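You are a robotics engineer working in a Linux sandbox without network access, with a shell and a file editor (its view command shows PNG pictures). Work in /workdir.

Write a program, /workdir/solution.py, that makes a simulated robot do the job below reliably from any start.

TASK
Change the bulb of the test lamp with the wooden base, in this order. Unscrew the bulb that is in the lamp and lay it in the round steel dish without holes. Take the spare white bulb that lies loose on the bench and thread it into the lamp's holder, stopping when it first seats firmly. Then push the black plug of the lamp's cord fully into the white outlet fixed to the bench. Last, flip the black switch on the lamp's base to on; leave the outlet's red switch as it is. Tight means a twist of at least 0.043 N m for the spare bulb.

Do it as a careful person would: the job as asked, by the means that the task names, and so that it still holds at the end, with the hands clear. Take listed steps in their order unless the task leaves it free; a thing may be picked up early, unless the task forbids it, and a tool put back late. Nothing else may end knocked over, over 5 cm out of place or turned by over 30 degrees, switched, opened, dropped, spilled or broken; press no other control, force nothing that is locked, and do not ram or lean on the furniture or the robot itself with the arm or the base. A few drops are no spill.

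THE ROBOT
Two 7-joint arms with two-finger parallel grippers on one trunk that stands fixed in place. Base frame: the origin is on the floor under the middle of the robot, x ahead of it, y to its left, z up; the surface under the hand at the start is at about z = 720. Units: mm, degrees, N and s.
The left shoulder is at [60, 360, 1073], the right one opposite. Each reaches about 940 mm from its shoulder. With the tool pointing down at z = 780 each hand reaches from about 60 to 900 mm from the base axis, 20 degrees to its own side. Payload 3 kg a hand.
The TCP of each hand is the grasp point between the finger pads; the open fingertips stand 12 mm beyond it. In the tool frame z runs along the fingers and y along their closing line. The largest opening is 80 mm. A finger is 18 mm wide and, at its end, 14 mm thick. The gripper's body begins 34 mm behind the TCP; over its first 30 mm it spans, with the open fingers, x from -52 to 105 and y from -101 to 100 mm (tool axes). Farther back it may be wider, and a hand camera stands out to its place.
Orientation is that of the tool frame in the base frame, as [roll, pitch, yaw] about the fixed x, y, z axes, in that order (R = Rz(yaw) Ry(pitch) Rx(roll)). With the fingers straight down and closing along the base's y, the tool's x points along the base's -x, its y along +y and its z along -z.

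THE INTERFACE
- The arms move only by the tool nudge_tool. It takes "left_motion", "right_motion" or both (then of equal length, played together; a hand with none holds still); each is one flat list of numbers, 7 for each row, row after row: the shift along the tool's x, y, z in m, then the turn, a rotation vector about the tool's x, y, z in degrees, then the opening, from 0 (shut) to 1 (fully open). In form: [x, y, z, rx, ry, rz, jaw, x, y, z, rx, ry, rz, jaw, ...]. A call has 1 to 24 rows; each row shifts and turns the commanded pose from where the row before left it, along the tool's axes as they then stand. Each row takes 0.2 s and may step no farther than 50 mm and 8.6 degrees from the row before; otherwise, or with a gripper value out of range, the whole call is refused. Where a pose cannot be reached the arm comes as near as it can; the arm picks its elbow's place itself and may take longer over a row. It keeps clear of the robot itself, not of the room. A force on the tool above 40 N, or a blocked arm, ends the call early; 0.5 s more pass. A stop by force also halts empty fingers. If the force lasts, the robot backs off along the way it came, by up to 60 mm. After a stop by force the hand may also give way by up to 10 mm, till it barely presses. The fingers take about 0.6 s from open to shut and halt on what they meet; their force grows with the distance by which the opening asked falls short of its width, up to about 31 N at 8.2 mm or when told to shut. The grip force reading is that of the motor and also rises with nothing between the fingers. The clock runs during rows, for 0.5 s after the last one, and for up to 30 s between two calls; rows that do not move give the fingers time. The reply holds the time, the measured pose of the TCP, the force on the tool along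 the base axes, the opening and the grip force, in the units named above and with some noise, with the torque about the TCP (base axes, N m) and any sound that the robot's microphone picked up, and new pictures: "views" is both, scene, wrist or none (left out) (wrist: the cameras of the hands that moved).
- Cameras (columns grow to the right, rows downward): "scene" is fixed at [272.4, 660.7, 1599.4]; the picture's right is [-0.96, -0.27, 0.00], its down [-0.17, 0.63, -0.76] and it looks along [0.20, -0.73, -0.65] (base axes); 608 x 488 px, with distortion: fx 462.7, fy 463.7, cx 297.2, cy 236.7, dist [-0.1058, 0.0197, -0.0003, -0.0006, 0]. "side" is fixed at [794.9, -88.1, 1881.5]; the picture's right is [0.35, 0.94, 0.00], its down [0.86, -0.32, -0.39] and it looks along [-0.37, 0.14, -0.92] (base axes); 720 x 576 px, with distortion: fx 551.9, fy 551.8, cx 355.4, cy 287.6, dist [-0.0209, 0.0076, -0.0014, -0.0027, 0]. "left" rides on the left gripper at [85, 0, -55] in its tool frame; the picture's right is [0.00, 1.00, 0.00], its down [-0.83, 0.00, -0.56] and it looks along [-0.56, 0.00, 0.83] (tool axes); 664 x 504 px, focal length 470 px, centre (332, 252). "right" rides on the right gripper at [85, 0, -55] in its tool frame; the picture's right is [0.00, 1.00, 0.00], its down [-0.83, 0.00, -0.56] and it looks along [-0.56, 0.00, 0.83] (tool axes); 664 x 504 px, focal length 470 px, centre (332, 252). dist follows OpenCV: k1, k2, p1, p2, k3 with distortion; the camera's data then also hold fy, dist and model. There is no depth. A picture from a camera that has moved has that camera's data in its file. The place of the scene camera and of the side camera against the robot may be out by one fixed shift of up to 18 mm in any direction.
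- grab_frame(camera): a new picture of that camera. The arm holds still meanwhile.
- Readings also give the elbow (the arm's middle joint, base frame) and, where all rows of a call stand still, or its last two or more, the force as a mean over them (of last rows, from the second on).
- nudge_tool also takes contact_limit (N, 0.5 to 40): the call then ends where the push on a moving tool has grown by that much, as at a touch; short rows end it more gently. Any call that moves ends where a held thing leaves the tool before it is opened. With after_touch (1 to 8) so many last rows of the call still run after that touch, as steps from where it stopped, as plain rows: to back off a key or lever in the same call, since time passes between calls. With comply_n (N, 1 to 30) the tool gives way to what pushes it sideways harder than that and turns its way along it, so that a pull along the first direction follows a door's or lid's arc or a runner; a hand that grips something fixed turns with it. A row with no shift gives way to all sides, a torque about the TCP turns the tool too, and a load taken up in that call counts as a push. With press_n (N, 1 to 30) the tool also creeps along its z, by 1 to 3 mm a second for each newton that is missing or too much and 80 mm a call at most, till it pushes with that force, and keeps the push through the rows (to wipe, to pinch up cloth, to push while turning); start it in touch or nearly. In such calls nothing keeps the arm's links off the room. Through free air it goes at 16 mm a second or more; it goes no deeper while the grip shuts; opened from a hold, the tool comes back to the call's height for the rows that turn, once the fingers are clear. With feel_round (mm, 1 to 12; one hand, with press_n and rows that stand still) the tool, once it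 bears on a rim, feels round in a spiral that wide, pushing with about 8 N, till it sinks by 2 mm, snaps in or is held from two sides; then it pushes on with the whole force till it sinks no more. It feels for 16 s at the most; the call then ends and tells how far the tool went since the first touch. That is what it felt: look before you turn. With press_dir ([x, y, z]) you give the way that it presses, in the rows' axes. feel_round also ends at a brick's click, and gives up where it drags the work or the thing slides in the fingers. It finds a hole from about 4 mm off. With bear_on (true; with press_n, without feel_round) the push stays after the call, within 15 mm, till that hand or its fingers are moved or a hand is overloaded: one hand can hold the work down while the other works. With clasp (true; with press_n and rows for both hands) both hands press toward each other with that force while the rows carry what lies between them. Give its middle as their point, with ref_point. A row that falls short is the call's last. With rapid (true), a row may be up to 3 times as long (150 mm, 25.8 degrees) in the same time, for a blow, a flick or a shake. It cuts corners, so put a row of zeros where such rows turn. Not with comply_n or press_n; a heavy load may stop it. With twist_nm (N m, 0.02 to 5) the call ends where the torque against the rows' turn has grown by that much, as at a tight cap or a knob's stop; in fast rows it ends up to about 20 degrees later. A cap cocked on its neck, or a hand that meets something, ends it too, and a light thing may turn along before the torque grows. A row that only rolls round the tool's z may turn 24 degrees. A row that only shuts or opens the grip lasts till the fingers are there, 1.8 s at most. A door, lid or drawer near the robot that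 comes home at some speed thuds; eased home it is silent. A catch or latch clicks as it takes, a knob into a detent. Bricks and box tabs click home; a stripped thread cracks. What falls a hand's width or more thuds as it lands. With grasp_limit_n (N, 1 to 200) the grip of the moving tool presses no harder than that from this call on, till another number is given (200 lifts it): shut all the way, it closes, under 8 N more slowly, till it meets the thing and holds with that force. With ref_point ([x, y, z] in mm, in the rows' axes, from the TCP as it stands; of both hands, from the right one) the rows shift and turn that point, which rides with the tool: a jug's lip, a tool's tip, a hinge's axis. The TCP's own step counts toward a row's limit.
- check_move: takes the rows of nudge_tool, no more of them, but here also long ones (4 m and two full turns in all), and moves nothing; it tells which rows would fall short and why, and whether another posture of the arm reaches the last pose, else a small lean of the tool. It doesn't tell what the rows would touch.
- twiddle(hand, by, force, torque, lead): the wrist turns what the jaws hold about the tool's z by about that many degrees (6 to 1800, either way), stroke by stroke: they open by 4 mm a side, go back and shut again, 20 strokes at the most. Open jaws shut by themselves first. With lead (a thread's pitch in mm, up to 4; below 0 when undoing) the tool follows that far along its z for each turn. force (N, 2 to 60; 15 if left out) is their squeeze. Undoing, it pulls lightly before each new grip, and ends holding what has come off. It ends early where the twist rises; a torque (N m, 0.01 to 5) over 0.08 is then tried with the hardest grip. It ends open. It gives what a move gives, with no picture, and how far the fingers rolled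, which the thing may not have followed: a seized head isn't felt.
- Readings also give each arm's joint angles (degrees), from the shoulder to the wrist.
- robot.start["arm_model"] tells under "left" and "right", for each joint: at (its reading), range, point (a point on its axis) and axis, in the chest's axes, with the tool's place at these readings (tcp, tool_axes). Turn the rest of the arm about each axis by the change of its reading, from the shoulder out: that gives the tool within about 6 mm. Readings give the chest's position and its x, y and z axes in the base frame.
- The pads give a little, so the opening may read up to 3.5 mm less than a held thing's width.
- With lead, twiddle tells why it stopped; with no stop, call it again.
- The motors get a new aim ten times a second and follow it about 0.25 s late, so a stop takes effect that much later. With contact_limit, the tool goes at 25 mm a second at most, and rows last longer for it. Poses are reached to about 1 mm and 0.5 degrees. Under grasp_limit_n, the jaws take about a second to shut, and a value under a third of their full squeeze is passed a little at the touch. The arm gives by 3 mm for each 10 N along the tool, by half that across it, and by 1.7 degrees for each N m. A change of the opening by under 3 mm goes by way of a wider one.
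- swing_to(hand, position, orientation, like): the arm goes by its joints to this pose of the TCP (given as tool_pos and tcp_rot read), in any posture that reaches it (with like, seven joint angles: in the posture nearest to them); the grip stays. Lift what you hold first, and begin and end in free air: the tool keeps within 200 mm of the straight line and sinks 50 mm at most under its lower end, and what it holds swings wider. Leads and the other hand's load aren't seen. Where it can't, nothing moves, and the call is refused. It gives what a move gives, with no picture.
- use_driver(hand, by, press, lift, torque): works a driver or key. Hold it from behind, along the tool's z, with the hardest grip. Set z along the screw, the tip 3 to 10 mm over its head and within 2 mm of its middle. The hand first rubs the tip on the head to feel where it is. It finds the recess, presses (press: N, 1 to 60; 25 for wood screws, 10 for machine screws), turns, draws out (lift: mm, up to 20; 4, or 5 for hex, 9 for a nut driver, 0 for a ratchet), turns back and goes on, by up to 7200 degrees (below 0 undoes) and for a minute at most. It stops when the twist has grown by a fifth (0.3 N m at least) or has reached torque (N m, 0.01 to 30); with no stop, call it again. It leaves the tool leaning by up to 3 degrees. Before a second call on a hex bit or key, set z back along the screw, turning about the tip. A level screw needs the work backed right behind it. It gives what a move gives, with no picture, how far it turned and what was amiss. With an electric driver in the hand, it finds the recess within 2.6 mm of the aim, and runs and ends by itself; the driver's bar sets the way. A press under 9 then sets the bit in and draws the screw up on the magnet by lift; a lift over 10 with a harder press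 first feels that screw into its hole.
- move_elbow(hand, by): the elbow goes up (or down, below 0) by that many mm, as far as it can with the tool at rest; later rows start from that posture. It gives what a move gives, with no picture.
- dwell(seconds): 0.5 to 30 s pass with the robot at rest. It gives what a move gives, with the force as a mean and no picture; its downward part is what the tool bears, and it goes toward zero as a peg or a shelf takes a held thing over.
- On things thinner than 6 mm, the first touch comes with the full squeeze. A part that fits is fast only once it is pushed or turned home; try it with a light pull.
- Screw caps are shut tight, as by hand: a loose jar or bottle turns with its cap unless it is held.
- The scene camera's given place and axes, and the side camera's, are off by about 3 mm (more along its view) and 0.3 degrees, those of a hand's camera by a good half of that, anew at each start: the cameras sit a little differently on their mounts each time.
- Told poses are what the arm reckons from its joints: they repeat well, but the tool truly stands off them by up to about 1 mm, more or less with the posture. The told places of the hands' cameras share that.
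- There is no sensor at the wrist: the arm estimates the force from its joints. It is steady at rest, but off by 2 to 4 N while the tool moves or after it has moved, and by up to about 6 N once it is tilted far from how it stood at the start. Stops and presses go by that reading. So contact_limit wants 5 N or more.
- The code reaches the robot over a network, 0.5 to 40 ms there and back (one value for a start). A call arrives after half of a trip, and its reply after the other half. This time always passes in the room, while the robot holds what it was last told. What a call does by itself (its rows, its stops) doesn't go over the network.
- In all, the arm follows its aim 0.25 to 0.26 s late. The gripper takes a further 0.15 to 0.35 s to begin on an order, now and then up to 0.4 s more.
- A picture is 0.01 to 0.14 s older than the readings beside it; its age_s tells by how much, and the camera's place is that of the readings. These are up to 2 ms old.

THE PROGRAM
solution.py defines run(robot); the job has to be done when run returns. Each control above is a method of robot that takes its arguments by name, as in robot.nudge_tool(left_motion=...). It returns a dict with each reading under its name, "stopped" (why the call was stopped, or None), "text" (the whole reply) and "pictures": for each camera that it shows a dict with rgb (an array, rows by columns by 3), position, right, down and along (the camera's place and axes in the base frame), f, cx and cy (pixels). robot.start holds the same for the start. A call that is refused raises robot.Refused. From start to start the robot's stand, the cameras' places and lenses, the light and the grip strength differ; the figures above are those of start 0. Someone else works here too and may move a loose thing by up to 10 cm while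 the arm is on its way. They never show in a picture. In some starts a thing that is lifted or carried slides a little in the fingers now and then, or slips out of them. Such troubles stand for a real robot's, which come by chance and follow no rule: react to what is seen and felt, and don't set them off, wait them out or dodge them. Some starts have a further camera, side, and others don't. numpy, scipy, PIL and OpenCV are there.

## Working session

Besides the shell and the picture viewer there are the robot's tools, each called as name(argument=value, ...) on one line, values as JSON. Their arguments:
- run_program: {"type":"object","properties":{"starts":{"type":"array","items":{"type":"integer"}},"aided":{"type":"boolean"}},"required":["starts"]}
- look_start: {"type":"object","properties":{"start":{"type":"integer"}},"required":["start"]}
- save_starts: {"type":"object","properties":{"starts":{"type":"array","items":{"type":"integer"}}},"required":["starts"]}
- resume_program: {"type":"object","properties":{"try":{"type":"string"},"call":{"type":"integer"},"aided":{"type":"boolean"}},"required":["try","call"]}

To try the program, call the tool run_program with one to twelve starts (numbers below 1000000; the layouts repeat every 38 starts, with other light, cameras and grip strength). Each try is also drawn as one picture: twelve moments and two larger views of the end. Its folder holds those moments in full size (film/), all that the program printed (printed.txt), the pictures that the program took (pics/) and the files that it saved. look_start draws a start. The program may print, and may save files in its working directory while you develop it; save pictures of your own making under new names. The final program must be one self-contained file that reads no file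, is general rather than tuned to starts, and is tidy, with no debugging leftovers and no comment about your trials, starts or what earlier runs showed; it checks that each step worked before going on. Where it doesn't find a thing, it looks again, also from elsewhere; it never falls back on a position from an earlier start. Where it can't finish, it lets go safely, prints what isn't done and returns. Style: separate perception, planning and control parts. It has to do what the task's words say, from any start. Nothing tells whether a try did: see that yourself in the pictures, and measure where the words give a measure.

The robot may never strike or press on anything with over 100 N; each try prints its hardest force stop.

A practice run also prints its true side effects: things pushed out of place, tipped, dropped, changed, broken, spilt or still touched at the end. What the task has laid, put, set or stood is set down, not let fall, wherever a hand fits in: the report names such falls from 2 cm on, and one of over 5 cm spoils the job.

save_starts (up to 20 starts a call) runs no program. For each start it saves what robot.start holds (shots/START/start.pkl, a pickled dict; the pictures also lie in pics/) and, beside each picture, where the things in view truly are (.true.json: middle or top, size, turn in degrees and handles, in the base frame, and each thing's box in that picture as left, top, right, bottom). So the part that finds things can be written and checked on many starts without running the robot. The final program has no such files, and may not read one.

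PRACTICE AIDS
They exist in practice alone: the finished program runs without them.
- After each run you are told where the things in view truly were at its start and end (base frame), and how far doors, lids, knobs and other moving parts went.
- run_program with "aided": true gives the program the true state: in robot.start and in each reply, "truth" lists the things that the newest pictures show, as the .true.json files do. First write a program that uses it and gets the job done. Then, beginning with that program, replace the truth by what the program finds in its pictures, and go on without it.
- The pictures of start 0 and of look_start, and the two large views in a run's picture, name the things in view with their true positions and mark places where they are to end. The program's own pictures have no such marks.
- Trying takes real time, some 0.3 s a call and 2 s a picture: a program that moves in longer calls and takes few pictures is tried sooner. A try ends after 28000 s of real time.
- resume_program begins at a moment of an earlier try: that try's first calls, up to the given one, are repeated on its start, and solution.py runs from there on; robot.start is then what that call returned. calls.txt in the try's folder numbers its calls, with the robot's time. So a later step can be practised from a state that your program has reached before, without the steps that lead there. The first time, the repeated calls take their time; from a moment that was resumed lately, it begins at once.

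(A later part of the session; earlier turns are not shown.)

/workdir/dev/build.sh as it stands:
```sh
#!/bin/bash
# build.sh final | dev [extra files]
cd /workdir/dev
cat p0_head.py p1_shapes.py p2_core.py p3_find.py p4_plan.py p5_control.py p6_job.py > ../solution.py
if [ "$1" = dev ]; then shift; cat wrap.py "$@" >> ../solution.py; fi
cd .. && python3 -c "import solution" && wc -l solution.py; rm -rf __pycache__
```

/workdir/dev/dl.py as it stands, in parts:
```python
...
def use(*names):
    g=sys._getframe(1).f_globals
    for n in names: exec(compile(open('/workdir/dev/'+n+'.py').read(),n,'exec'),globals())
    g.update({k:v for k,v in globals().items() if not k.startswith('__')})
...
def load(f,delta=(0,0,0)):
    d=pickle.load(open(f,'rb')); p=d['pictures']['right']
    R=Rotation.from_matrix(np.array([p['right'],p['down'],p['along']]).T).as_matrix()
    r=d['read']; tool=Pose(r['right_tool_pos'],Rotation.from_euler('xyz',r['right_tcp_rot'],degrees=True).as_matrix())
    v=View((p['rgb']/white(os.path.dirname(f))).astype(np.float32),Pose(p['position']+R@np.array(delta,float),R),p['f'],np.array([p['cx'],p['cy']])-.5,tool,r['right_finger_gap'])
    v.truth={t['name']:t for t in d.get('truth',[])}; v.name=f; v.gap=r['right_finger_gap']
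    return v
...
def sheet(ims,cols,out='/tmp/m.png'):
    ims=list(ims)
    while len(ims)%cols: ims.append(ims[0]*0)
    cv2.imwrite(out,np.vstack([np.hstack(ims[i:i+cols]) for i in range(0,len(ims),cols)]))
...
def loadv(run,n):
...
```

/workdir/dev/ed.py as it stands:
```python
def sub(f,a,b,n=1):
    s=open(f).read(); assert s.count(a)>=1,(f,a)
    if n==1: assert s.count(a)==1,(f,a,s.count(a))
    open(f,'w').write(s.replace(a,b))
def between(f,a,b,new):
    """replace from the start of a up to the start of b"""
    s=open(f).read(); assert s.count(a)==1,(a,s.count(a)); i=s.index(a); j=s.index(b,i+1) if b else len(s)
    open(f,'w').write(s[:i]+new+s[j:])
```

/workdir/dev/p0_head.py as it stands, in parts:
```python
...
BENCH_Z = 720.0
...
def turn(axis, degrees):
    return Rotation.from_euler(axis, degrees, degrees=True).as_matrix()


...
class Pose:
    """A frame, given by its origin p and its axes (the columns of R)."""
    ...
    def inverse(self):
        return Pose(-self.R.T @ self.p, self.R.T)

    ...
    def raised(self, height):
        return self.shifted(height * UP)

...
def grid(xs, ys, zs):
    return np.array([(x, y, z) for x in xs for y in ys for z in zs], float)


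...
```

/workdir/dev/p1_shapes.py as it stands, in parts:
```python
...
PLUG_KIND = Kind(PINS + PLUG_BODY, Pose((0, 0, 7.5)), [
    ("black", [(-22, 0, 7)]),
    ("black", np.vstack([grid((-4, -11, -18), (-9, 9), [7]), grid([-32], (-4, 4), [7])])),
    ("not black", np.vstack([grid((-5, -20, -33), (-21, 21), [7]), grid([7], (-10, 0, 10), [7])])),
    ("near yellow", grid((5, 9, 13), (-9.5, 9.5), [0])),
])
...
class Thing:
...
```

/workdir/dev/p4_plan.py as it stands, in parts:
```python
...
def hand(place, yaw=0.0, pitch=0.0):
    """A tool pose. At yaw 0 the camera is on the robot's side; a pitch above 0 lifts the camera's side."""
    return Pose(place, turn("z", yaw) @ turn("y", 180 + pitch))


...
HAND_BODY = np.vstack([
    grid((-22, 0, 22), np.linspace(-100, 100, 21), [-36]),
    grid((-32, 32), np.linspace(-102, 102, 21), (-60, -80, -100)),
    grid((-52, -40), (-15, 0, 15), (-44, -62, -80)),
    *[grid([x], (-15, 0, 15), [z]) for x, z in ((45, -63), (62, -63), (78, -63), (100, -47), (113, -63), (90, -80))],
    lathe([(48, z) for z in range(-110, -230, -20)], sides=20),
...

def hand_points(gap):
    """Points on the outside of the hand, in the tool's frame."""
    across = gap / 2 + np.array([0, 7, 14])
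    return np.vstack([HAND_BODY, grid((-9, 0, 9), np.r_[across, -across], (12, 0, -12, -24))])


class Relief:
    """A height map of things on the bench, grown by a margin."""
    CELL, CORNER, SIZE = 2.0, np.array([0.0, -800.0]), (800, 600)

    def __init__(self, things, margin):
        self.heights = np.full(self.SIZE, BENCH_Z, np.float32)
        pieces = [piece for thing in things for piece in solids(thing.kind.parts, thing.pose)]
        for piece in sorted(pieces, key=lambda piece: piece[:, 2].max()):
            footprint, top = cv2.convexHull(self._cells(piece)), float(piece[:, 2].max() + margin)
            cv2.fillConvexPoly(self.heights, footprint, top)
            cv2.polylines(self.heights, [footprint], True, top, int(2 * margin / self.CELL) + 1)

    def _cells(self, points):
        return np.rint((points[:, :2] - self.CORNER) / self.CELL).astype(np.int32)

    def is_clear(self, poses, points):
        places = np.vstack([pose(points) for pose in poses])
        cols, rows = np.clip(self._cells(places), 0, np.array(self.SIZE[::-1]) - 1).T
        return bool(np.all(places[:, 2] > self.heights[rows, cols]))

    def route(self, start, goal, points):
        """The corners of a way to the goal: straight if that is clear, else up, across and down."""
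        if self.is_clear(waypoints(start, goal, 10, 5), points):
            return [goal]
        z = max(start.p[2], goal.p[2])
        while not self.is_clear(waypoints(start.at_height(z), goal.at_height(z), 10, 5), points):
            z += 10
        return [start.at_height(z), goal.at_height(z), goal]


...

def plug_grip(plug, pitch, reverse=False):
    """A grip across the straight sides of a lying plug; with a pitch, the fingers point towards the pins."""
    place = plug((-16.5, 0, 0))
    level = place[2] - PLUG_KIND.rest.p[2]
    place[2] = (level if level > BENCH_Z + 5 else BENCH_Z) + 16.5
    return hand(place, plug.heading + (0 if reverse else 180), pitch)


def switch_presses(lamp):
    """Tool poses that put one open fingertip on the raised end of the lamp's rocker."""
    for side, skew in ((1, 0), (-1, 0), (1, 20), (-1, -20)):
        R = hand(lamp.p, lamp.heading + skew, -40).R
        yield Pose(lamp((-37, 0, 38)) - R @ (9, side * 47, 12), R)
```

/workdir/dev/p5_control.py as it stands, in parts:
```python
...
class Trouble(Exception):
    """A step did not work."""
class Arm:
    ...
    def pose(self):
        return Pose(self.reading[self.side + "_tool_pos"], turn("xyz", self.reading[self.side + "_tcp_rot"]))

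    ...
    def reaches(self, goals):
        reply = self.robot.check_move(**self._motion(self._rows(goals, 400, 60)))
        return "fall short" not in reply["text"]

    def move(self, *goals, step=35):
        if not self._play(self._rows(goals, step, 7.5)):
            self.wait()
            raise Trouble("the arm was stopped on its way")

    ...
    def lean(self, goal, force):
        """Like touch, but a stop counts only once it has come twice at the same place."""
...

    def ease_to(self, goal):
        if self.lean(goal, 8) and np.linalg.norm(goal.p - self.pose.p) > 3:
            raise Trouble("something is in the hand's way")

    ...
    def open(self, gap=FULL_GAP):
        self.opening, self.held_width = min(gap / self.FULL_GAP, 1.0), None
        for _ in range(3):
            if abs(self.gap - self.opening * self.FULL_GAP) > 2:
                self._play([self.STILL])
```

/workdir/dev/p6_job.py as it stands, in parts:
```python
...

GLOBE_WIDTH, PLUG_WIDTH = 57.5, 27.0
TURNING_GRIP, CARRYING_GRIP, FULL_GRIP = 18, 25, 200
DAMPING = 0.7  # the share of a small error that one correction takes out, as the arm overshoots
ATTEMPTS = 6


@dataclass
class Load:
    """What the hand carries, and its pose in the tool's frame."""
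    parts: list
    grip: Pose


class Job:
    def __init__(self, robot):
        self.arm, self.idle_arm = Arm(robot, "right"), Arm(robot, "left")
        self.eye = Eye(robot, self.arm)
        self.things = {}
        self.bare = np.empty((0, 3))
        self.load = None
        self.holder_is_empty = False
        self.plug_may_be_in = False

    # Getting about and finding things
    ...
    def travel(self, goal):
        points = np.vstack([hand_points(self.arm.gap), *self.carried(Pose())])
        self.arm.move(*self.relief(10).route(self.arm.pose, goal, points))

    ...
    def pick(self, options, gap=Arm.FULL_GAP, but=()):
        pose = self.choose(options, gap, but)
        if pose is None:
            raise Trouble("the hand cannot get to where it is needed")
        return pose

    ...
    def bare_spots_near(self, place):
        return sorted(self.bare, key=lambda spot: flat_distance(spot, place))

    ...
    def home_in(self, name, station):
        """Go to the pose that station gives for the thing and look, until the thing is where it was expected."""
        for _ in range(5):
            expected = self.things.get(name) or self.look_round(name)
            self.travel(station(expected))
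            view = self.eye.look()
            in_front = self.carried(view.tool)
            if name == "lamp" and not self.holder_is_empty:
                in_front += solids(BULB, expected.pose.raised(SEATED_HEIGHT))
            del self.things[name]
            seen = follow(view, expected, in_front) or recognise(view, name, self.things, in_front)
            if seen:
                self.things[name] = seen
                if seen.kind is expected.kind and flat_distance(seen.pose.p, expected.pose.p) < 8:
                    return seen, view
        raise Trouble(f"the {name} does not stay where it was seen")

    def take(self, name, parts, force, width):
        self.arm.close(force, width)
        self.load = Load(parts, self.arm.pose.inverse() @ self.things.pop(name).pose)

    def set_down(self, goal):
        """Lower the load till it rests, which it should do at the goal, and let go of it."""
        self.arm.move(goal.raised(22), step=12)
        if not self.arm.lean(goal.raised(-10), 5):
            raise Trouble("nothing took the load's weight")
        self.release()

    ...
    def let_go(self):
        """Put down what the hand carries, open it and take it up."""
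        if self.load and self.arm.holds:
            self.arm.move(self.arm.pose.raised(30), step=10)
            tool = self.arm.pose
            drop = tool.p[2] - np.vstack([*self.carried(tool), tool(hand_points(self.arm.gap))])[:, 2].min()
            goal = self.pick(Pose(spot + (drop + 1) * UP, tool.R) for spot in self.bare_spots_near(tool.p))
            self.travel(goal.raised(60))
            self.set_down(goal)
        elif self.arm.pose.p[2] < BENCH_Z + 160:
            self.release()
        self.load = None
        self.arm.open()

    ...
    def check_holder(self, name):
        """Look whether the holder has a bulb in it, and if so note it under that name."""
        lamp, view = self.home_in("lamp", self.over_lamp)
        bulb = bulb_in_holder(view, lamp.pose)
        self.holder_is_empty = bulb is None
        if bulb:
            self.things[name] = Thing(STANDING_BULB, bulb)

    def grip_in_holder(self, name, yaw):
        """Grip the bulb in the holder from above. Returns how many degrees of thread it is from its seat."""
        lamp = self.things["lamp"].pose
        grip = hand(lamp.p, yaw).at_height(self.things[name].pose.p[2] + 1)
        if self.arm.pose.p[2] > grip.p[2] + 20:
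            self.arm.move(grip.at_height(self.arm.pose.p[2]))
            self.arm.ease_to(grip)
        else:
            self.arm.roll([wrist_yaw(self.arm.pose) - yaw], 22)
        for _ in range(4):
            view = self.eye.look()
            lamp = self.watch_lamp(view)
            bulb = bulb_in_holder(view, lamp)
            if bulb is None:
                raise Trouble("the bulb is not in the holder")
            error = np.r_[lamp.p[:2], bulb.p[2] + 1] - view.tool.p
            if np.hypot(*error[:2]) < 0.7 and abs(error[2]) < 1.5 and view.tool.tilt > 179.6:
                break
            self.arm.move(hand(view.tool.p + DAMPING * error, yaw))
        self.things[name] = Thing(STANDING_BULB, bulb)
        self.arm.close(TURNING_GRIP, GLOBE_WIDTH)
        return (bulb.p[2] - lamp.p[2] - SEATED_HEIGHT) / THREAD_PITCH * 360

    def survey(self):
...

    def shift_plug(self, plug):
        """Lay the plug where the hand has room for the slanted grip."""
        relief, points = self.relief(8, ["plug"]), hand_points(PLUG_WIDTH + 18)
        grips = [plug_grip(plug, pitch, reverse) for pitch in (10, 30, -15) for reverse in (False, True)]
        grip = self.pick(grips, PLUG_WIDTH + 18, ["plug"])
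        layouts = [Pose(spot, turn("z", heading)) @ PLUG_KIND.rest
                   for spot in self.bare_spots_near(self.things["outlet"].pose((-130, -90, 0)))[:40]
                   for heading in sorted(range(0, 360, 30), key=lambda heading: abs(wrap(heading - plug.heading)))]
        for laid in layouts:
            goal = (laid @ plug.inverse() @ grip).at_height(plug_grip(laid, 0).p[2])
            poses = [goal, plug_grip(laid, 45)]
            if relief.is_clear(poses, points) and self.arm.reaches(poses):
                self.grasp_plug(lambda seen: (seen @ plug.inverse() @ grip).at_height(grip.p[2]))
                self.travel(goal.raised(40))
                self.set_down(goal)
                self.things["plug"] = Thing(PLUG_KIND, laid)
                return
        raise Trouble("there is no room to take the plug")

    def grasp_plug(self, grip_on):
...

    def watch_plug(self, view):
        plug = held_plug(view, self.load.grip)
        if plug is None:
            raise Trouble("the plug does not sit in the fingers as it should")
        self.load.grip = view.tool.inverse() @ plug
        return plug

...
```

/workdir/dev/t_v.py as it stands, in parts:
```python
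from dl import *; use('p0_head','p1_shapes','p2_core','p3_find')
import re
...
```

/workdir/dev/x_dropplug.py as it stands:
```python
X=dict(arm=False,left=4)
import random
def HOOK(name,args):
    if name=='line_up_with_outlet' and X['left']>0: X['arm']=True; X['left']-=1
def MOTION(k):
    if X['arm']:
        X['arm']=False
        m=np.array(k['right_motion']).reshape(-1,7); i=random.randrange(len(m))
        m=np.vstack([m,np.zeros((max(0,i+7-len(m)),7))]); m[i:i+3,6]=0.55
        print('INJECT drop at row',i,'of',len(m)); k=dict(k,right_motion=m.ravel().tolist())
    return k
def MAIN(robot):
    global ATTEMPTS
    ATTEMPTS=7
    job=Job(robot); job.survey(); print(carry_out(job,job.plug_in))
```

```bash
cd /workdir/dev && for s in 0 1 2 3; do echo == $s; grep "TRUE black\|INJECT\|>> shift" ../runs/017_start$s/log.txt | cut -c1-100 | awk '!/ 7[789][0-9].0\]/' | head -16; done; grep "recognise v.* plug" ../runs/017_start1/log.txt | sed -n 2,8p; grep "recognise v.* plug\|follow v" ../runs/017_start0/log.txt | tail -8 | head -3; cat > show.py <<'EOF'
from dl import *; use('p0_head','p1_shapes','p2_core','p3_find')
ims=[]
for a in sys.argv[1:]:
    run,ns=a.split(':')
    for n in ns.split(','):
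        n=int(n)
        if n<0: n+=len(glob.glob('/workdir/runs/%s/v*.pkl'%run))+1
        im=cv2.resize(loadv(run,n).rgb[...,::-1],(498,378),interpolation=cv2.INTER_AREA); cv2.putText(im,'%s v%d'%(run,n),(3,12),0,.45,(0,255,255),1); ims.append(im)
sheet(ims,min(3,len(ims)))
EOF
python3 show.py 017_start0:-1 017_start1:8,9 017_start2:-1 017_start3:-1 017_start1:1
```

```text
== 0
   5.1 c3       TRUE black lamp plug [535.0, -59.0, 727.0] -150.0 90
INJECT drop at row 7 of 15
  42.8 c27       TRUE black lamp plug [539.0, -14.0, 728.0] -120.0 90
  46.8 c30 >> shift_plug P[531.6  -9.2 727. ] h152.3 t0.0
  71.9 c49       TRUE black lamp plug [490.0, -49.0, 727.0] -173.0 90
INJECT drop at row 14 of 21
  96.8 c64       TRUE black lamp plug [610.0, 41.0, 763.0] -122.0 90
 100.8 c67 >> shift_plug P[601.5  45.7 763.5] h148.0 t0.0
 101.7 c70 >> shift_plug P[601.5  46.1 763.7] h148.0 t0.0
 102.6 c73 >> shift_plug P[601.9  46.3 763.7] h148.0 t0.0
 103.4 c76 >> shift_plug P[601.4  46.3 763.9] h147.9 t0.0
 104.3 c79 >> shift_plug P[601.7  46.  764.1] h147.9 t0.0
== 1
   6.1 c3       TRUE black lamp plug [535.0, -159.0, 727.0] -150.0 90
INJECT drop at row 11 of 18
  44.0 c27       TRUE black lamp plug [711.0, -64.0, 731.0] 172.0 70
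  47.9 c31 >> shift_plug P[713.  -53.5 727.5] h89.9 t0.0
 100.9 c61 >> shift_plug P[712.9 -58.2 727.7] h89.4 t0.0
 151.9 c91 >> shift_plug P[712.8 -50.8 727.7] h89.4 t0.0
 204.7 c125 >> shift_plug P[713.1 -55.6 727.2] h89.8 t0.0
 257.4 c155 >> shift_plug P[713.1 -53.1 727.6] h89.7 t0.0
 309.5 c185 >> shift_plug P[712.8 -55.2 727.6] h90.0 t0.0
== 2
   5.5 c3       TRUE black lamp plug [535.0, -109.0, 727.0] -150.0 90
INJECT drop at row 1 of 15
  41.9 c27       TRUE black lamp plug [545.0, -99.0, 727.0] -145.0 90
INJECT drop at row 12 of 19
  70.5 c45       TRUE black lamp plug [630.0, -10.0, 763.0] -128.0 90
  74.8 c48 >> shift_plug P[623.1  -4.4 763.1] h142.2 t0.0
  76.0 c51 >> shift_plug P[623.1  -4.1 762.1] h142.8 t0.0
  76.8 c54 >> shift_plug P[623.3  -4.3 761.3] h142.6 t0.0
  77.6 c57 >> shift_plug P[623.5  -4.3 761.1] h142.5 t0.0
  79.1 c60 >> shift_plug P[623.3  -4.2 760.8] h142.4 t0.0
== 3
   5.1 c3       TRUE black lamp plug [535.0, -59.0, 727.0] -150.0 90
INJECT drop at row 7 of 15
  41.2 c27       TRUE black lamp plug [539.0, -6.0, 728.0] -124.0 90
  45.1 c30 >> shift_plug P[531.2  -0.3 727.5] h148.4 t0.0
  70.5 c49       TRUE black lamp plug [490.0, -49.0, 727.0] -173.0 90
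INJECT drop at row 2 of 17
  93.4 c64       TRUE black lamp plug [515.0, -32.0, 727.0] -150.0 90
  97.2 c67 >> shift_plug P[510.7 -24.1 727.5] h119.7 t0.0
 124.6 c86       TRUE black lamp plug [475.0, -69.0, 727.0] -143.0 90
INJECT drop at row 6 of 14
 146.6 c101       TRUE black lamp plug [547.0, -2.0, 728.0] -136.0 89
 151.2 c104 >> shift_plug P[540.6   5.  727. ] h133.5 t0.0
 178.7 c123       TRUE black lamp plug [491.0, -48.0, 728.0] -173.0 90
INJECT drop at row 7 of 17
 203.1 c138       TRUE black lamp plug [549.0, 2.0, 728.0] -140.0 89
 207.7 c141 >> shift_plug P[543.3   9.4 727.1] h130.6 t0.0
  21.0 c12    recognise v5 plug ()  -> P[ 530.7 -150.5  727.1] h120.2 t0.0
  44.0 c27    recognise v7 plug ()  -> P[706.8 -54.3 745.5] h88.9 t0.0
  47.9 c31    recognise v8 plug ()  -> P[713.  -53.5 727.5] h89.9 t0.0
  52.7 c36    recognise v9 plug ()  -> None
  57.1 c38    recognise v10 plug ()  -> P[714.1 -52.8 727.5] h88.9 t0.0
  61.4 c40    recognise v11 plug ()  -> None
  66.4 c42    recognise v12 plug ()  -> P[715.2 -52.6 727.5] h87.3 t0.0
  71.9 c49    follow v10 ()  -> P[489.4 -38.8 727. ] h97.1 t0.0
  76.1 c53    follow v11 ()  -> P[489.8 -38.8 726.7] h96.9 t0.0
  96.8 c64    recognise v12 plug ()  -> P[600.2  46.5 763.4] h148.2 t0.0
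```

View /tmp/m.png

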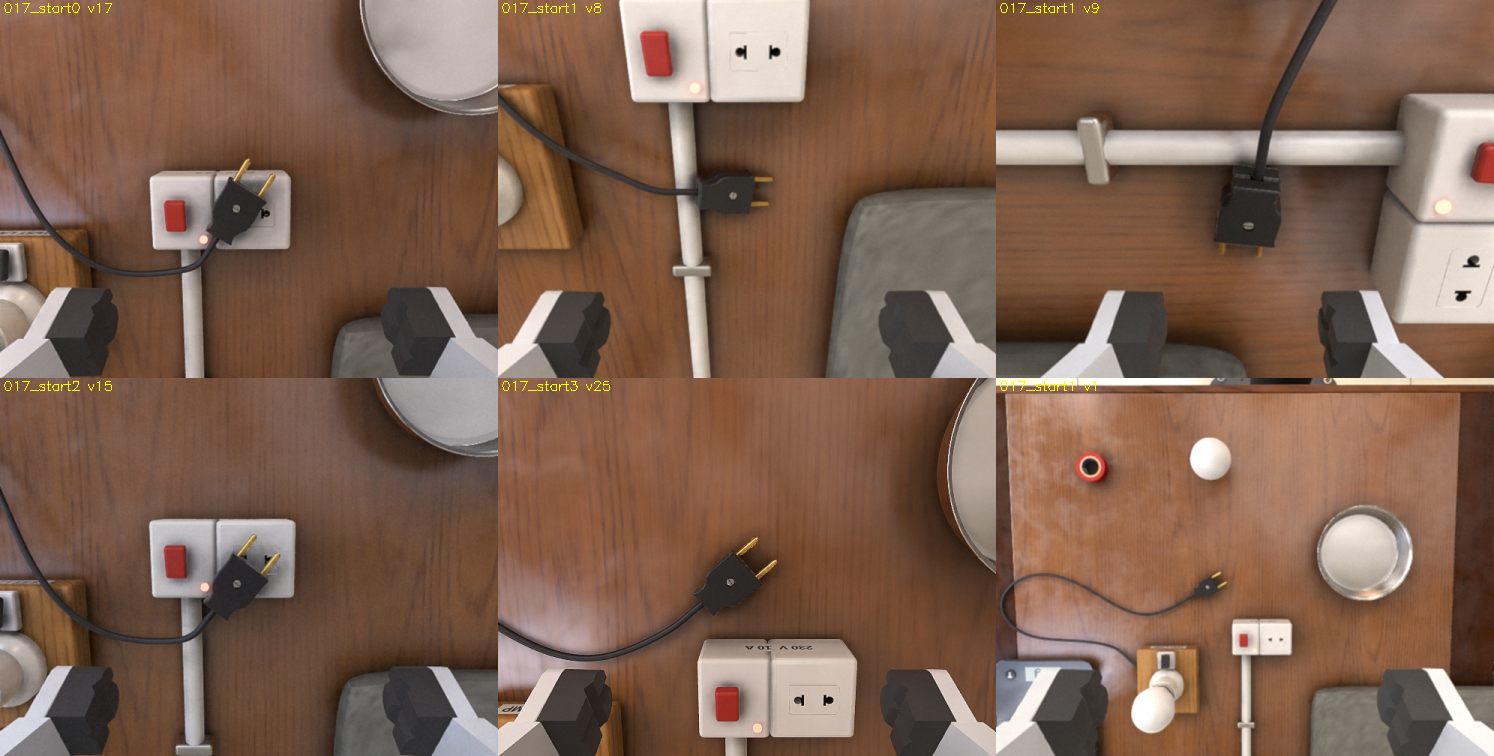

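```bash
cd /workdir/dev && python3 - <<'EOF'
from ed import *
between('p4_plan.py','def hand_points','class Relief','''def hand_points(gap):
    """Points on the outside of the hand, in the tool's frame. The very fingertips may come close to things."""
    across = gap / 2 + np.array([0, 7, 14])
    return np.vstack([HAND_BODY, grid((-9, 0, 9), np.r_[across, -across], (7, -4, -14, -24))])


''')
between('p4_plan.py','def plug_grip','def switch_presses','''def plug_grip(plug, pitch=45.0, yaw=180.0, along=-16.5):
    """A grip across the straight sides of a lying plug; by default the fingers slant towards the pins."""
    place = plug((along, 0, 0))
    level = place[2] - PLUG_KIND.rest.p[2]
    place[2] = (level if level > BENCH_Z + 5 else BENCH_Z) + 16.5
    return hand(place, plug.heading + yaw, pitch)


def steep_plug_grips(plug):
    """Grips for a plug that lies too close to something for the slanted one."""
    return [plug_grip(plug, pitch, yaw + skew, along) for skew in (0, 20, -20) for pitch in (0, 15, -15, 30, -30)
            for along in (-14, -7) for yaw in (180, 0)]


''')
between('p6_job.py','@dataclass\nclass Load','class Job','''@dataclass
class Load:
    """What the hand carries: its shape, its pose in the tool's frame, and how it rested on a level surface."""
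    parts: list
    grip: Pose
    rest: Pose


''')
sub('p6_job.py','''        self.load = Load(parts, self.arm.pose.inverse() @ self.things.pop(name).pose)
''','''        thing = self.things.pop(name)
        self.load = Load(parts, self.arm.pose.inverse() @ thing.pose, Pose(thing.kind.rest.p, thing.pose.R))
''')
between('p6_job.py','''            tool = self.arm.pose
            drop =''','''            self.travel(goal.raised(60))''','''            resting = self.load.rest @ self.load.grip.inverse()
            goal = self.pick(map(resting.shifted, self.bare_spots_near(self.arm.pose.p)), self.arm.gap + 14)
''')
sub('p6_job.py','self.relief(10).route','self.relief(12).route')
sub('p6_job.py','''        for _ in range(5):
            expected =''','''        for _ in range(4):
            expected =''')
sub('p6_job.py','''        self.plug_may_be_in = False
''','''        self.plug_lies_badly = False
        self.plug_may_be_in = False
''')
sub('p6_job.py','GLOBE_WIDTH, PLUG_WIDTH = 57.5, 27.0','GLOBE_WIDTH, PLUG_WIDTH, PLUG_OPENING = 57.5, 27.0, 45.0')
between('p6_job.py','    def shift_plug','    def watch_plug','''    def grasp_plug(self, grip):
        self.arm.open(PLUG_OPENING)
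        self.arm.move(grip.raised(25), step=15)
        self.arm.ease_to(grip, slack=8 if self.plug_lies_badly else 3)
        self.take("plug", PLUG_KIND.parts, FULL_GRIP, PLUG_WIDTH)
        self.arm.move(grip.raised(50), step=12)

    def shift_plug(self):
        """Lay the plug flat where the hand has room for the slanted grip."""
        plug = self.home_in("plug", self.view_of)[0].pose
        grip = self.pick(steep_plug_grips(plug), PLUG_OPENING, ["plug"])
        relief, points = self.relief(8, ["plug"]), hand_points(PLUG_OPENING)
        lamp, outlet = self.things["lamp"].pose, self.things["outlet"].pose
        before_both = (lamp((-200, 0, 0)) + outlet((-130, -40, 0))) / 2
        for spot in self.bare_spots_near(before_both)[:40]:
            for change in (0, 30, -30, 60, -60):
                laid = Pose(spot, turn("z", plug.heading + change)) @ PLUG_KIND.rest
                goal = laid @ plug.inverse() @ grip
                if relief.is_clear([goal, plug_grip(laid)], points) and self.arm.reaches([goal, plug_grip(laid)]):
                    self.travel(grip.raised(50))
                    self.grasp_plug(grip)
                    self.travel(goal.raised(40))
                    self.set_down(goal)
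                    self.things["plug"] = Thing(PLUG_KIND, laid)
                    return
        raise Trouble("there is no room to lay the plug")

    def pick_up_plug(self):
        def grip_on(plug):
            return self.pick([plug_grip(plug.pose)], PLUG_OPENING, ["plug"])

        if self.plug_lies_badly:
            self.shift_plug()
            self.plug_lies_badly = False
        try:
            self.home_in("plug", self.view_of)
            plug, _ = self.home_in("plug", lambda plug: grip_on(plug).raised(70))
            self.grasp_plug(grip_on(plug))
        except Trouble:
            self.plug_lies_badly = True
            raise

''')
sub('p6_job.py','PLUG_WIDTH + 18','PLUG_OPENING',0)
sub('p5_control.py','''    def ease_to(self, goal):
        if self.lean(goal, 8) and np.linalg.norm(goal.p - self.pose.p) > 3:''','''    def ease_to(self, goal, slack=3):
        if self.lean(goal, 8) and np.linalg.norm(goal.p - self.pose.p) > slack:''')
sub('p6_job.py','ATTEMPTS = 6','ATTEMPTS = 8')
sub('x_dropplug.py','ATTEMPTS=7','ATTEMPTS=14')
sub('x_dropplug.py','job.survey();','job.survey(); job.check_holder("old bulb");')
sub('x_dropplug.py','random.randrange(len(m))','random.randrange(len(m)//2,min(len(m)+3,18))')
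EOF
./build.sh dev x_dropplug.py
```

```text
1394 solution.py
```

run_program(starts=[0,1,2,3], aided=true)

```text
start 0: the program ran to its end; ended at 923 s after 590 calls; force stops 0; side effects: none; picture: runs/018_start0/film.png
truly, at the start (base frame, mm): test lamp middle [695.0, -130.0, 751.0], turned -90.0 degrees; lamp bulb middle [700.0, -130.0, 812.0], turned -90.0 degrees; parts dish top [480.0, 190.0, 734.0], turned -90.0 degrees; black lamp plug middle [535.0, -59.0, 727.0], turned -150.0 degrees; bench outlet middle [907.0, 19.0, 927.0], turned -90.0 degrees; lamp switch middle [656.0, -130.0, 755.0], turned to -12.0 degrees (shut -12.0, open 12.0)
truly, at the end (base frame, mm): test lamp middle [695.0, -130.0, 751.0], turned -90.0 degrees; lamp bulb middle [700.0, -130.0, 812.0], turned -90.0 degrees; parts dish top [480.0, 190.0, 734.0], turned -90.0 degrees; black lamp plug middle [668.0, 55.0, 729.0], turned -152.0 degrees; bench outlet middle [907.0, 19.0, 927.0], turned -90.0 degrees; lamp switch middle [656.0, -130.0, 755.0], turned to -12.0 degrees (shut -12.0, open 12.0); outlet switch middle [621.0, -2.0, 759.0], turned to 12.0 degrees (shut -12.0, open 12.0); steel parts dish middle [480.0, 190.0, 741.0], turned -90.0 degrees; lamp cord middle [583.0, -167.0, 729.0]; spare bulb middle [340.0, -50.0, 769.0], turned -90.0 degrees; grey seat cushion middle [922.0, 332.0, 741.0]
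truly, parts that move: lamp switch turns from -12 (shut) to 12 (open) degrees: -12 at the start, -12 to -12 on the way, -12 at the end; outlet switch turns from -12 (shut) to 12 (open) degrees: 12 at the start, 12 to 12 on the way, 12 at the end; kitchen scale tare button slides from 0 (shut) to 2 (open) mm: -0 at the start, -0 to -0 on the way, -0 at the end; black-plug drawer slides from 0 (shut) to 117 (open) mm: 0 at the start, 0 to 0 on the way, 0 at the end; blue-plug drawer slides from 0 (shut) to 117 (open) mm: 0 at the start, 0 to 0 on the way, 0 at the end; passed-goods drawer slides from 0 (shut) to 117 (open) mm: 0 at the start, 0 to 0 on the way, 0 at the end; grey-plug drawer slides from 0 (shut) to 117 (open) mm: 0 at the start, 0 to 0 on the way, 0 at the end; green-plug drawer slides from 0 (shut) to 117 (open) mm: 0 at the start, 0 to 0 on the way, 0 at the end
INJECT drop at row 14 of 21
Setback: what the hand held has slipped out.
Setback: the plug is nowhere to be seen.
Setback: the plug is nowhere to be seen.
Setback: the plug does not stay where it was seen.
Setback: the plug does not stay where it was seen.
Setback: the plug is nowhere to be seen.
Setback: the plug does not stay where it was seen.
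Setback: the plug does not stay where it was seen.
Setback: the plug does not stay where it was seen.
Setback: the plug is nowhere to be seen.
Setback: the plug is nowhere to be seen.
Setback: the plug does not stay where it was seen.
Setback: the plug does not stay where it was seen.
Setback: the plug does not stay where it was seen.
the plug does not stay where it was seen
t=923 pics=244 calls=590 mount [ 86.1  -0.4 -55.6]

start 1: the program ran to its end; ended at 273 s after 213 calls; force stops 0; side effects: lamp plug was dropped, not set down; picture: runs/018_start1/film.png
truly, at the start (base frame, mm): test lamp middle [695.0, -230.0, 751.0], turned -90.0 degrees; lamp bulb middle [700.0, -230.0, 812.0], turned -90.0 degrees; parts dish top [480.0, 90.0, 734.0], turned -90.0 degrees; black lamp plug middle [535.0, -159.0, 727.0], turned -150.0 degrees; bench outlet middle [907.0, -81.0, 927.0], turned -90.0 degrees; lamp switch middle [656.0, -230.0, 755.0], turned to -12.0 degrees (shut -12.0, open 12.0)
truly, at the end (base frame, mm): test lamp middle [695.0, -230.0, 751.0], turned -90.0 degrees; lamp bulb middle [700.0, -230.0, 812.0], turned -90.0 degrees; parts dish top [480.0, 90.0, 734.0], turned -90.0 degrees; black lamp plug middle [559.0, -95.0, 736.0], turned -117.0 degrees; bench outlet middle [907.0, -81.0, 927.0], turned -90.0 degrees; lamp switch middle [656.0, -230.0, 755.0], turned to -12.0 degrees (shut -12.0, open 12.0)
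truly, parts that move: lamp switch turns from -12 (shut) to 12 (open) degrees: -12 at the start, -12 to -12 on the way, -12 at the end; outlet switch turns from -12 (shut) to 12 (open) degrees: 12 at the start, 12 to 12 on the way, 12 at the end; kitchen scale tare button slides from 0 (shut) to 2 (open) mm: -0 at the start, -0 to -0 on the way, -0 at the end; black-plug drawer slides from 0 (shut) to 117 (open) mm: 0 at the start, 0 to 0 on the way, 0 at the end; blue-plug drawer slides from 0 (shut) to 117 (open) mm: 0 at the start, 0 to 0 on the way, 0 at the end; grey-plug drawer slides from 0 (shut) to 117 (open) mm: 0 at the start, 0 to 0 on the way, 0 at the end; passed-goods drawer slides from 0 (shut) to 117 (open) mm: 0 at the start, 0 to 0 on the way, 0 at the end; green-plug drawer slides from 0 (shut) to 117 (open) mm: 0 at the start, 0 to 0 on the way, 0 at the end
INJECT drop at row 8 of 15
Setback: what the hand held has slipped out.
Setback: the hand cannot get to where it is needed.
INJECT drop at row 13 of 20
Setback: what the hand held has slipped out.
Setback: the hand cannot get to where it is needed.
Setback: the fingers shut to 32 mm on a thing 27 mm wide.
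Setback: the fingers shut to 32 mm on a thing 27 mm wide.
INJECT drop at row 9 of 16
Setback: what the hand held has slipped out.
Setback: the plug does not stay where it was seen.
Setback: the plug does not stay where it was seen.
Setback: the hand cannot get to where it is needed.
Setback: the hand cannot get to where it is needed.
Setback: the hand cannot get to where it is needed.
Setback: the hand cannot get to where it is needed.
Setback: the hand cannot get to where it is needed.
the hand cannot get to where it is needed
t=271 pics=42 calls=213 mount [ 85.2   0.5 -53.6]

start 2: the program ran to its end; ended at 293 s after 235 calls; force stops 0; side effects: none; picture: runs/018_start2/film.png
truly, at the start (base frame, mm): test lamp middle [695.0, -180.0, 751.0], turned -90.0 degrees; lamp bulb middle [700.0, -180.0, 812.0], turned -90.0 degrees; parts dish top [480.0, 140.0, 734.0], turned -90.0 degrees; black lamp plug middle [535.0, -109.0, 727.0], turned -150.0 degrees; bench outlet middle [907.0, -31.0, 927.0], turned -90.0 degrees; lamp switch middle [656.0, -180.0, 755.0], turned to -12.0 degrees (shut -12.0, open 12.0)
truly, at the end (base frame, mm): test lamp middle [695.0, -180.0, 751.0], turned -90.0 degrees; lamp bulb middle [700.0, -180.0, 812.0], turned -90.0 degrees; parts dish top [480.0, 140.0, 734.0], turned -90.0 degrees; black lamp plug middle [620.0, 0.0, 766.0], turned -90.0 degrees; bench outlet middle [907.0, -31.0, 927.0], turned -90.0 degrees; lamp switch middle [656.0, -180.0, 755.0], turned to -12.0 degrees (shut -12.0, open 12.0); outlet switch middle [621.0, -52.0, 759.0], turned to 12.0 degrees (shut -12.0, open 12.0); steel parts dish middle [480.0, 140.0, 741.0], turned -90.0 degrees; lamp cord middle [579.0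, -193.0, 746.0]; spare bulb middle [340.0, -100.0, 769.0], turned -90.0 degrees; insulating tape roll middle [340.0, -300.0, 729.0], turned -90.0 degrees; kitchen scale middle [770.0, -390.0, 729.0], turned -90.0 degrees; grey seat cushion middle [922.0, 282.0, 741.0]
truly, parts that move: lamp switch turns from -12 (shut) to 12 (open) degrees: -12 at the start, -12 to -12 on the way, -12 at the end; outlet switch turns from -12 (shut) to 12 (open) degrees: 12 at the start, 12 to 12 on the way, 12 at the end; kitchen scale tare button slides from 0 (shut) to 2 (open) mm: -0 at the start, -0 to -0 on the way, -0 at the end; black-plug drawer slides from 0 (shut) to 117 (open) mm: 0 at the start, 0 to 0 on the way, 0 at the end; blue-plug drawer slides from 0 (shut) to 117 (open) mm: 0 at the start, 0 to 0 on the way, 0 at the end; grey-plug drawer slides from 0 (shut) to 117 (open) mm: 0 at the start, 0 to 0 on the way, 0 at the end; passed-goods drawer slides from 0 (shut) to 117 (open) mm: 0 at the start, 0 to 0 on the way, 0 at the end; green-plug drawer slides from 0 (shut) to 117 (open) mm: 0 at the start, 0 to 0 on the way, 0 at the end
INJECT drop at row 9 of 16
Setback: what the hand held has slipped out.
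Setback: the hand cannot get to where it is needed.
INJECT drop at row 6 of 13
Setback: what the hand held has slipped out.
Setback: the hand cannot get to where it is needed.
INJECT drop at row 9 of 16
Setback: what the hand held has slipped out.
Setback: the hand cannot get to where it is needed.
INJECT drop at row 12 of 19
Setback: what the hand held has slipped out.
Setback: the hand cannot get to where it is needed.
Setback: the fingers shut to 32 mm on a thing 27 mm wide.
Setback: the fingers shut to 32 mm on a thing 27 mm wide.
None
t=293 pics=35 calls=235 mount [ 86.1  -0.3 -55.3]

start 3: the program ran to its end; ended at 89 s after 106 calls; force stops 0; side effects: none; picture: runs/018_start3/film.png
truly, at the start (base frame, mm): test lamp middle [695.0, -130.0, 751.0], turned -90.0 degrees; lamp bulb middle [700.0, -130.0, 812.0], turned -90.0 degrees; parts dish top [480.0, 190.0, 734.0], turned -90.0 degrees; black lamp plug middle [535.0, -59.0, 727.0], turned -150.0 degrees; bench outlet middle [907.0, 19.0, 927.0], turned -90.0 degrees; lamp switch middle [656.0, -130.0, 755.0], turned to -12.0 degrees (shut -12.0, open 12.0)
truly, at the end (base frame, mm): test lamp middle [695.0, -130.0, 751.0], turned -90.0 degrees; lamp bulb middle [700.0, -130.0, 812.0], turned -90.0 degrees; parts dish top [480.0, 190.0, 734.0], turned -90.0 degrees; black lamp plug middle [668.0, 50.0, 748.0], turned -124.0 degrees; bench outlet middle [907.0, 19.0, 927.0], turned -90.0 degrees; lamp switch middle [656.0, -130.0, 755.0], turned to -12.0 degrees (shut -12.0, open 12.0)
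truly, parts that move: lamp switch turns from -12 (shut) to 12 (open) degrees: -12 at the start, -12 to -12 on the way, -12 at the end; outlet switch turns from -12 (shut) to 12 (open) degrees: 12 at the start, 12 to 12 on the way, 12 at the end; kitchen scale tare button slides from 0 (shut) to 2 (open) mm: -0 at the start, -0 to -0 on the way, -0 at the end; black-plug drawer slides from 0 (shut) to 117 (open) mm: 0 at the start, 0 to 0 on the way, 0 at the end; blue-plug drawer slides from 0 (shut) to 117 (open) mm: 0 at the start, 0 to 0 on the way, 0 at the end; grey-plug drawer slides from 0 (shut) to 117 (open) mm: 0 at the start, 0 to 0 on the way, 0 at the end; passed-goods drawer slides from 0 (shut) to 117 (open) mm: 0 at the start, 0 to 0 on the way, 0 at the end; green-plug drawer slides from 0 (shut) to 117 (open) mm: 0 at the start, 0 to 0 on the way, 0 at the end
INJECT drop at row 15 of 22
Setback: what the hand held has slipped out.
INJECT drop at row 7 of 15
Setback: what the hand held has slipped out.
Setback: the hand cannot get to where it is needed.
Setback: the hand cannot get to where it is needed.
Setback: the hand cannot get to where it is needed.
Setback: the hand cannot get to where it is needed.
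Setback: the hand cannot get to where it is needed.
Setback: the hand cannot get to where it is needed.
Setback: the hand cannot get to where it is needed.
Setback: the hand cannot get to where it is needed.
Setback: the hand cannot get to where it is needed.
Setback: the hand cannot get to where it is needed.
Setback: the hand cannot get to where it is needed.
Setback: the hand cannot get to where it is needed.
the hand cannot get to where it is needed
t=87 pics=15 calls=106 mount [ 85.2   0.1 -54.2]
```

```bash
cd /workdir/dev && for s in 0 1 3; do echo == $s; grep "TRUE black\|INJECT" ../runs/018_start$s/log.txt | cut -c1-100 | tail -5; done; grep -B12 -A8 -m1 "shut to 32" ../runs/018_start1/log.txt | grep -v chk| cut -c1-150; python3 show.py 018_start0:7,-1,-2 018_start1:-1,25 018_start3:-1
```

```text
== 0
   5.1 c3       TRUE black lamp plug [535.0, -59.0, 727.0] -150.0 90
INJECT drop at row 14 of 21
  48.8 c30       TRUE black lamp plug [668.0, 55.0, 729.0] -152.0 78
== 1
 125.4 c91       TRUE black lamp plug [628.0, -58.0, 763.0] -121.0 90
 141.6 c105       TRUE black lamp plug [630.0, -56.0, 763.0] -123.0 90
 165.8 c123       TRUE black lamp plug [496.0, -165.0, 728.0] -168.0 86
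INJECT drop at row 9 of 16
 189.8 c139       TRUE black lamp plug [559.0, -95.0, 736.0] -117.0 59
== 3
   5.1 c3       TRUE black lamp plug [535.0, -59.0, 727.0] -150.0 90
INJECT drop at row 15 of 22
  49.2 c30       TRUE black lamp plug [689.0, 49.0, 729.0] -146.0 78
INJECT drop at row 7 of 15
  76.6 c50       TRUE black lamp plug [668.0, 50.0, 748.0] -124.0 100
 109.0 c76     mv move  [639.5, -53.7, 906.1] [180.0, -24.9, 179.9] F [1.7, -0.3, -2.3] Tz -0.02 g 80.0  
 109.0 c77    follow v15 ()  -> P[621.6 -53.8 762.6] h149.7 t0.0
 111.3 c80     mv move  [628.0, -58.0, 821.8] [179.9, -0.1, 129.3] F [-0.4, -0.6, -1.7] Tz -0.01 g 80.0  
 111.3 c80 >> grasp_plug P[627.7 -57.3 771.6] h129.7 t180.0
 112.5 c81     mv open  [627.8, -57.7, 821.8] [179.9, -0.1, 129.9] F [-1.0, -2.0, -0.9] Tz 0.09 g 45.1  
 113.4 c82     mv move  [627.5, -57.4, 795.9] [179.9, -0.2, 129.4] F [-1.1, -0.8, -0.5] Tz -0.03 g 45.1  
 116.6 c83     mv touch {'contact_limit': 8} [627.2, -57.0, 771.5] [-179.8, 0.3, 129.7] F [-0.9, -1.2, 0.4] Tz 0.05 g 45.1  
 116.6 c83 >> take plug (_, _, _, _) 200 27.00
 118.2 c84     mv close {'grasp_limit_n': 200} [627.2, -57.0, 771.5] [-179.8, 0.3, 129.7] F [0.0, -1.1, 0.4] Tz -0.01 g 32.3  
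 119.4 c85     mv wait  [627.2, -57.0, 771.5] [-179.8, 0.3, 129.7] F [0.1, -0.9, 0.5] Tz -0.02 g 32.3  
Setback: the fingers shut to 32 mm on a thing 27 mm wide.
 119.4 c85 >> let_go
 119.4 c85 >> release
 120.5 c86     mv open  [627.2, -57.0, 771.5] [-179.8, 0.3, 129.7] F [-0.6, -1.3, 0.0] Tz 0.0 g 46.1  
 122.1 c87     mv move  [627.6, -57.2, 822.1] [-179.8, 0.3, 129.7] F [-0.6, -1.7, -1.2] Tz -0.04 g 46.1  
 123.2 c88     mv open  [627.5, -57.1, 821.3] [-179.8, 0.3, 129.7] F [-0.8, -1.8, -1.4] Tz 0.0 g 80.0  
 123.2 c88 >> plug_in
 123.2 c88 >> pick_up_plug
 123.2 c88 >> shift_plug
```

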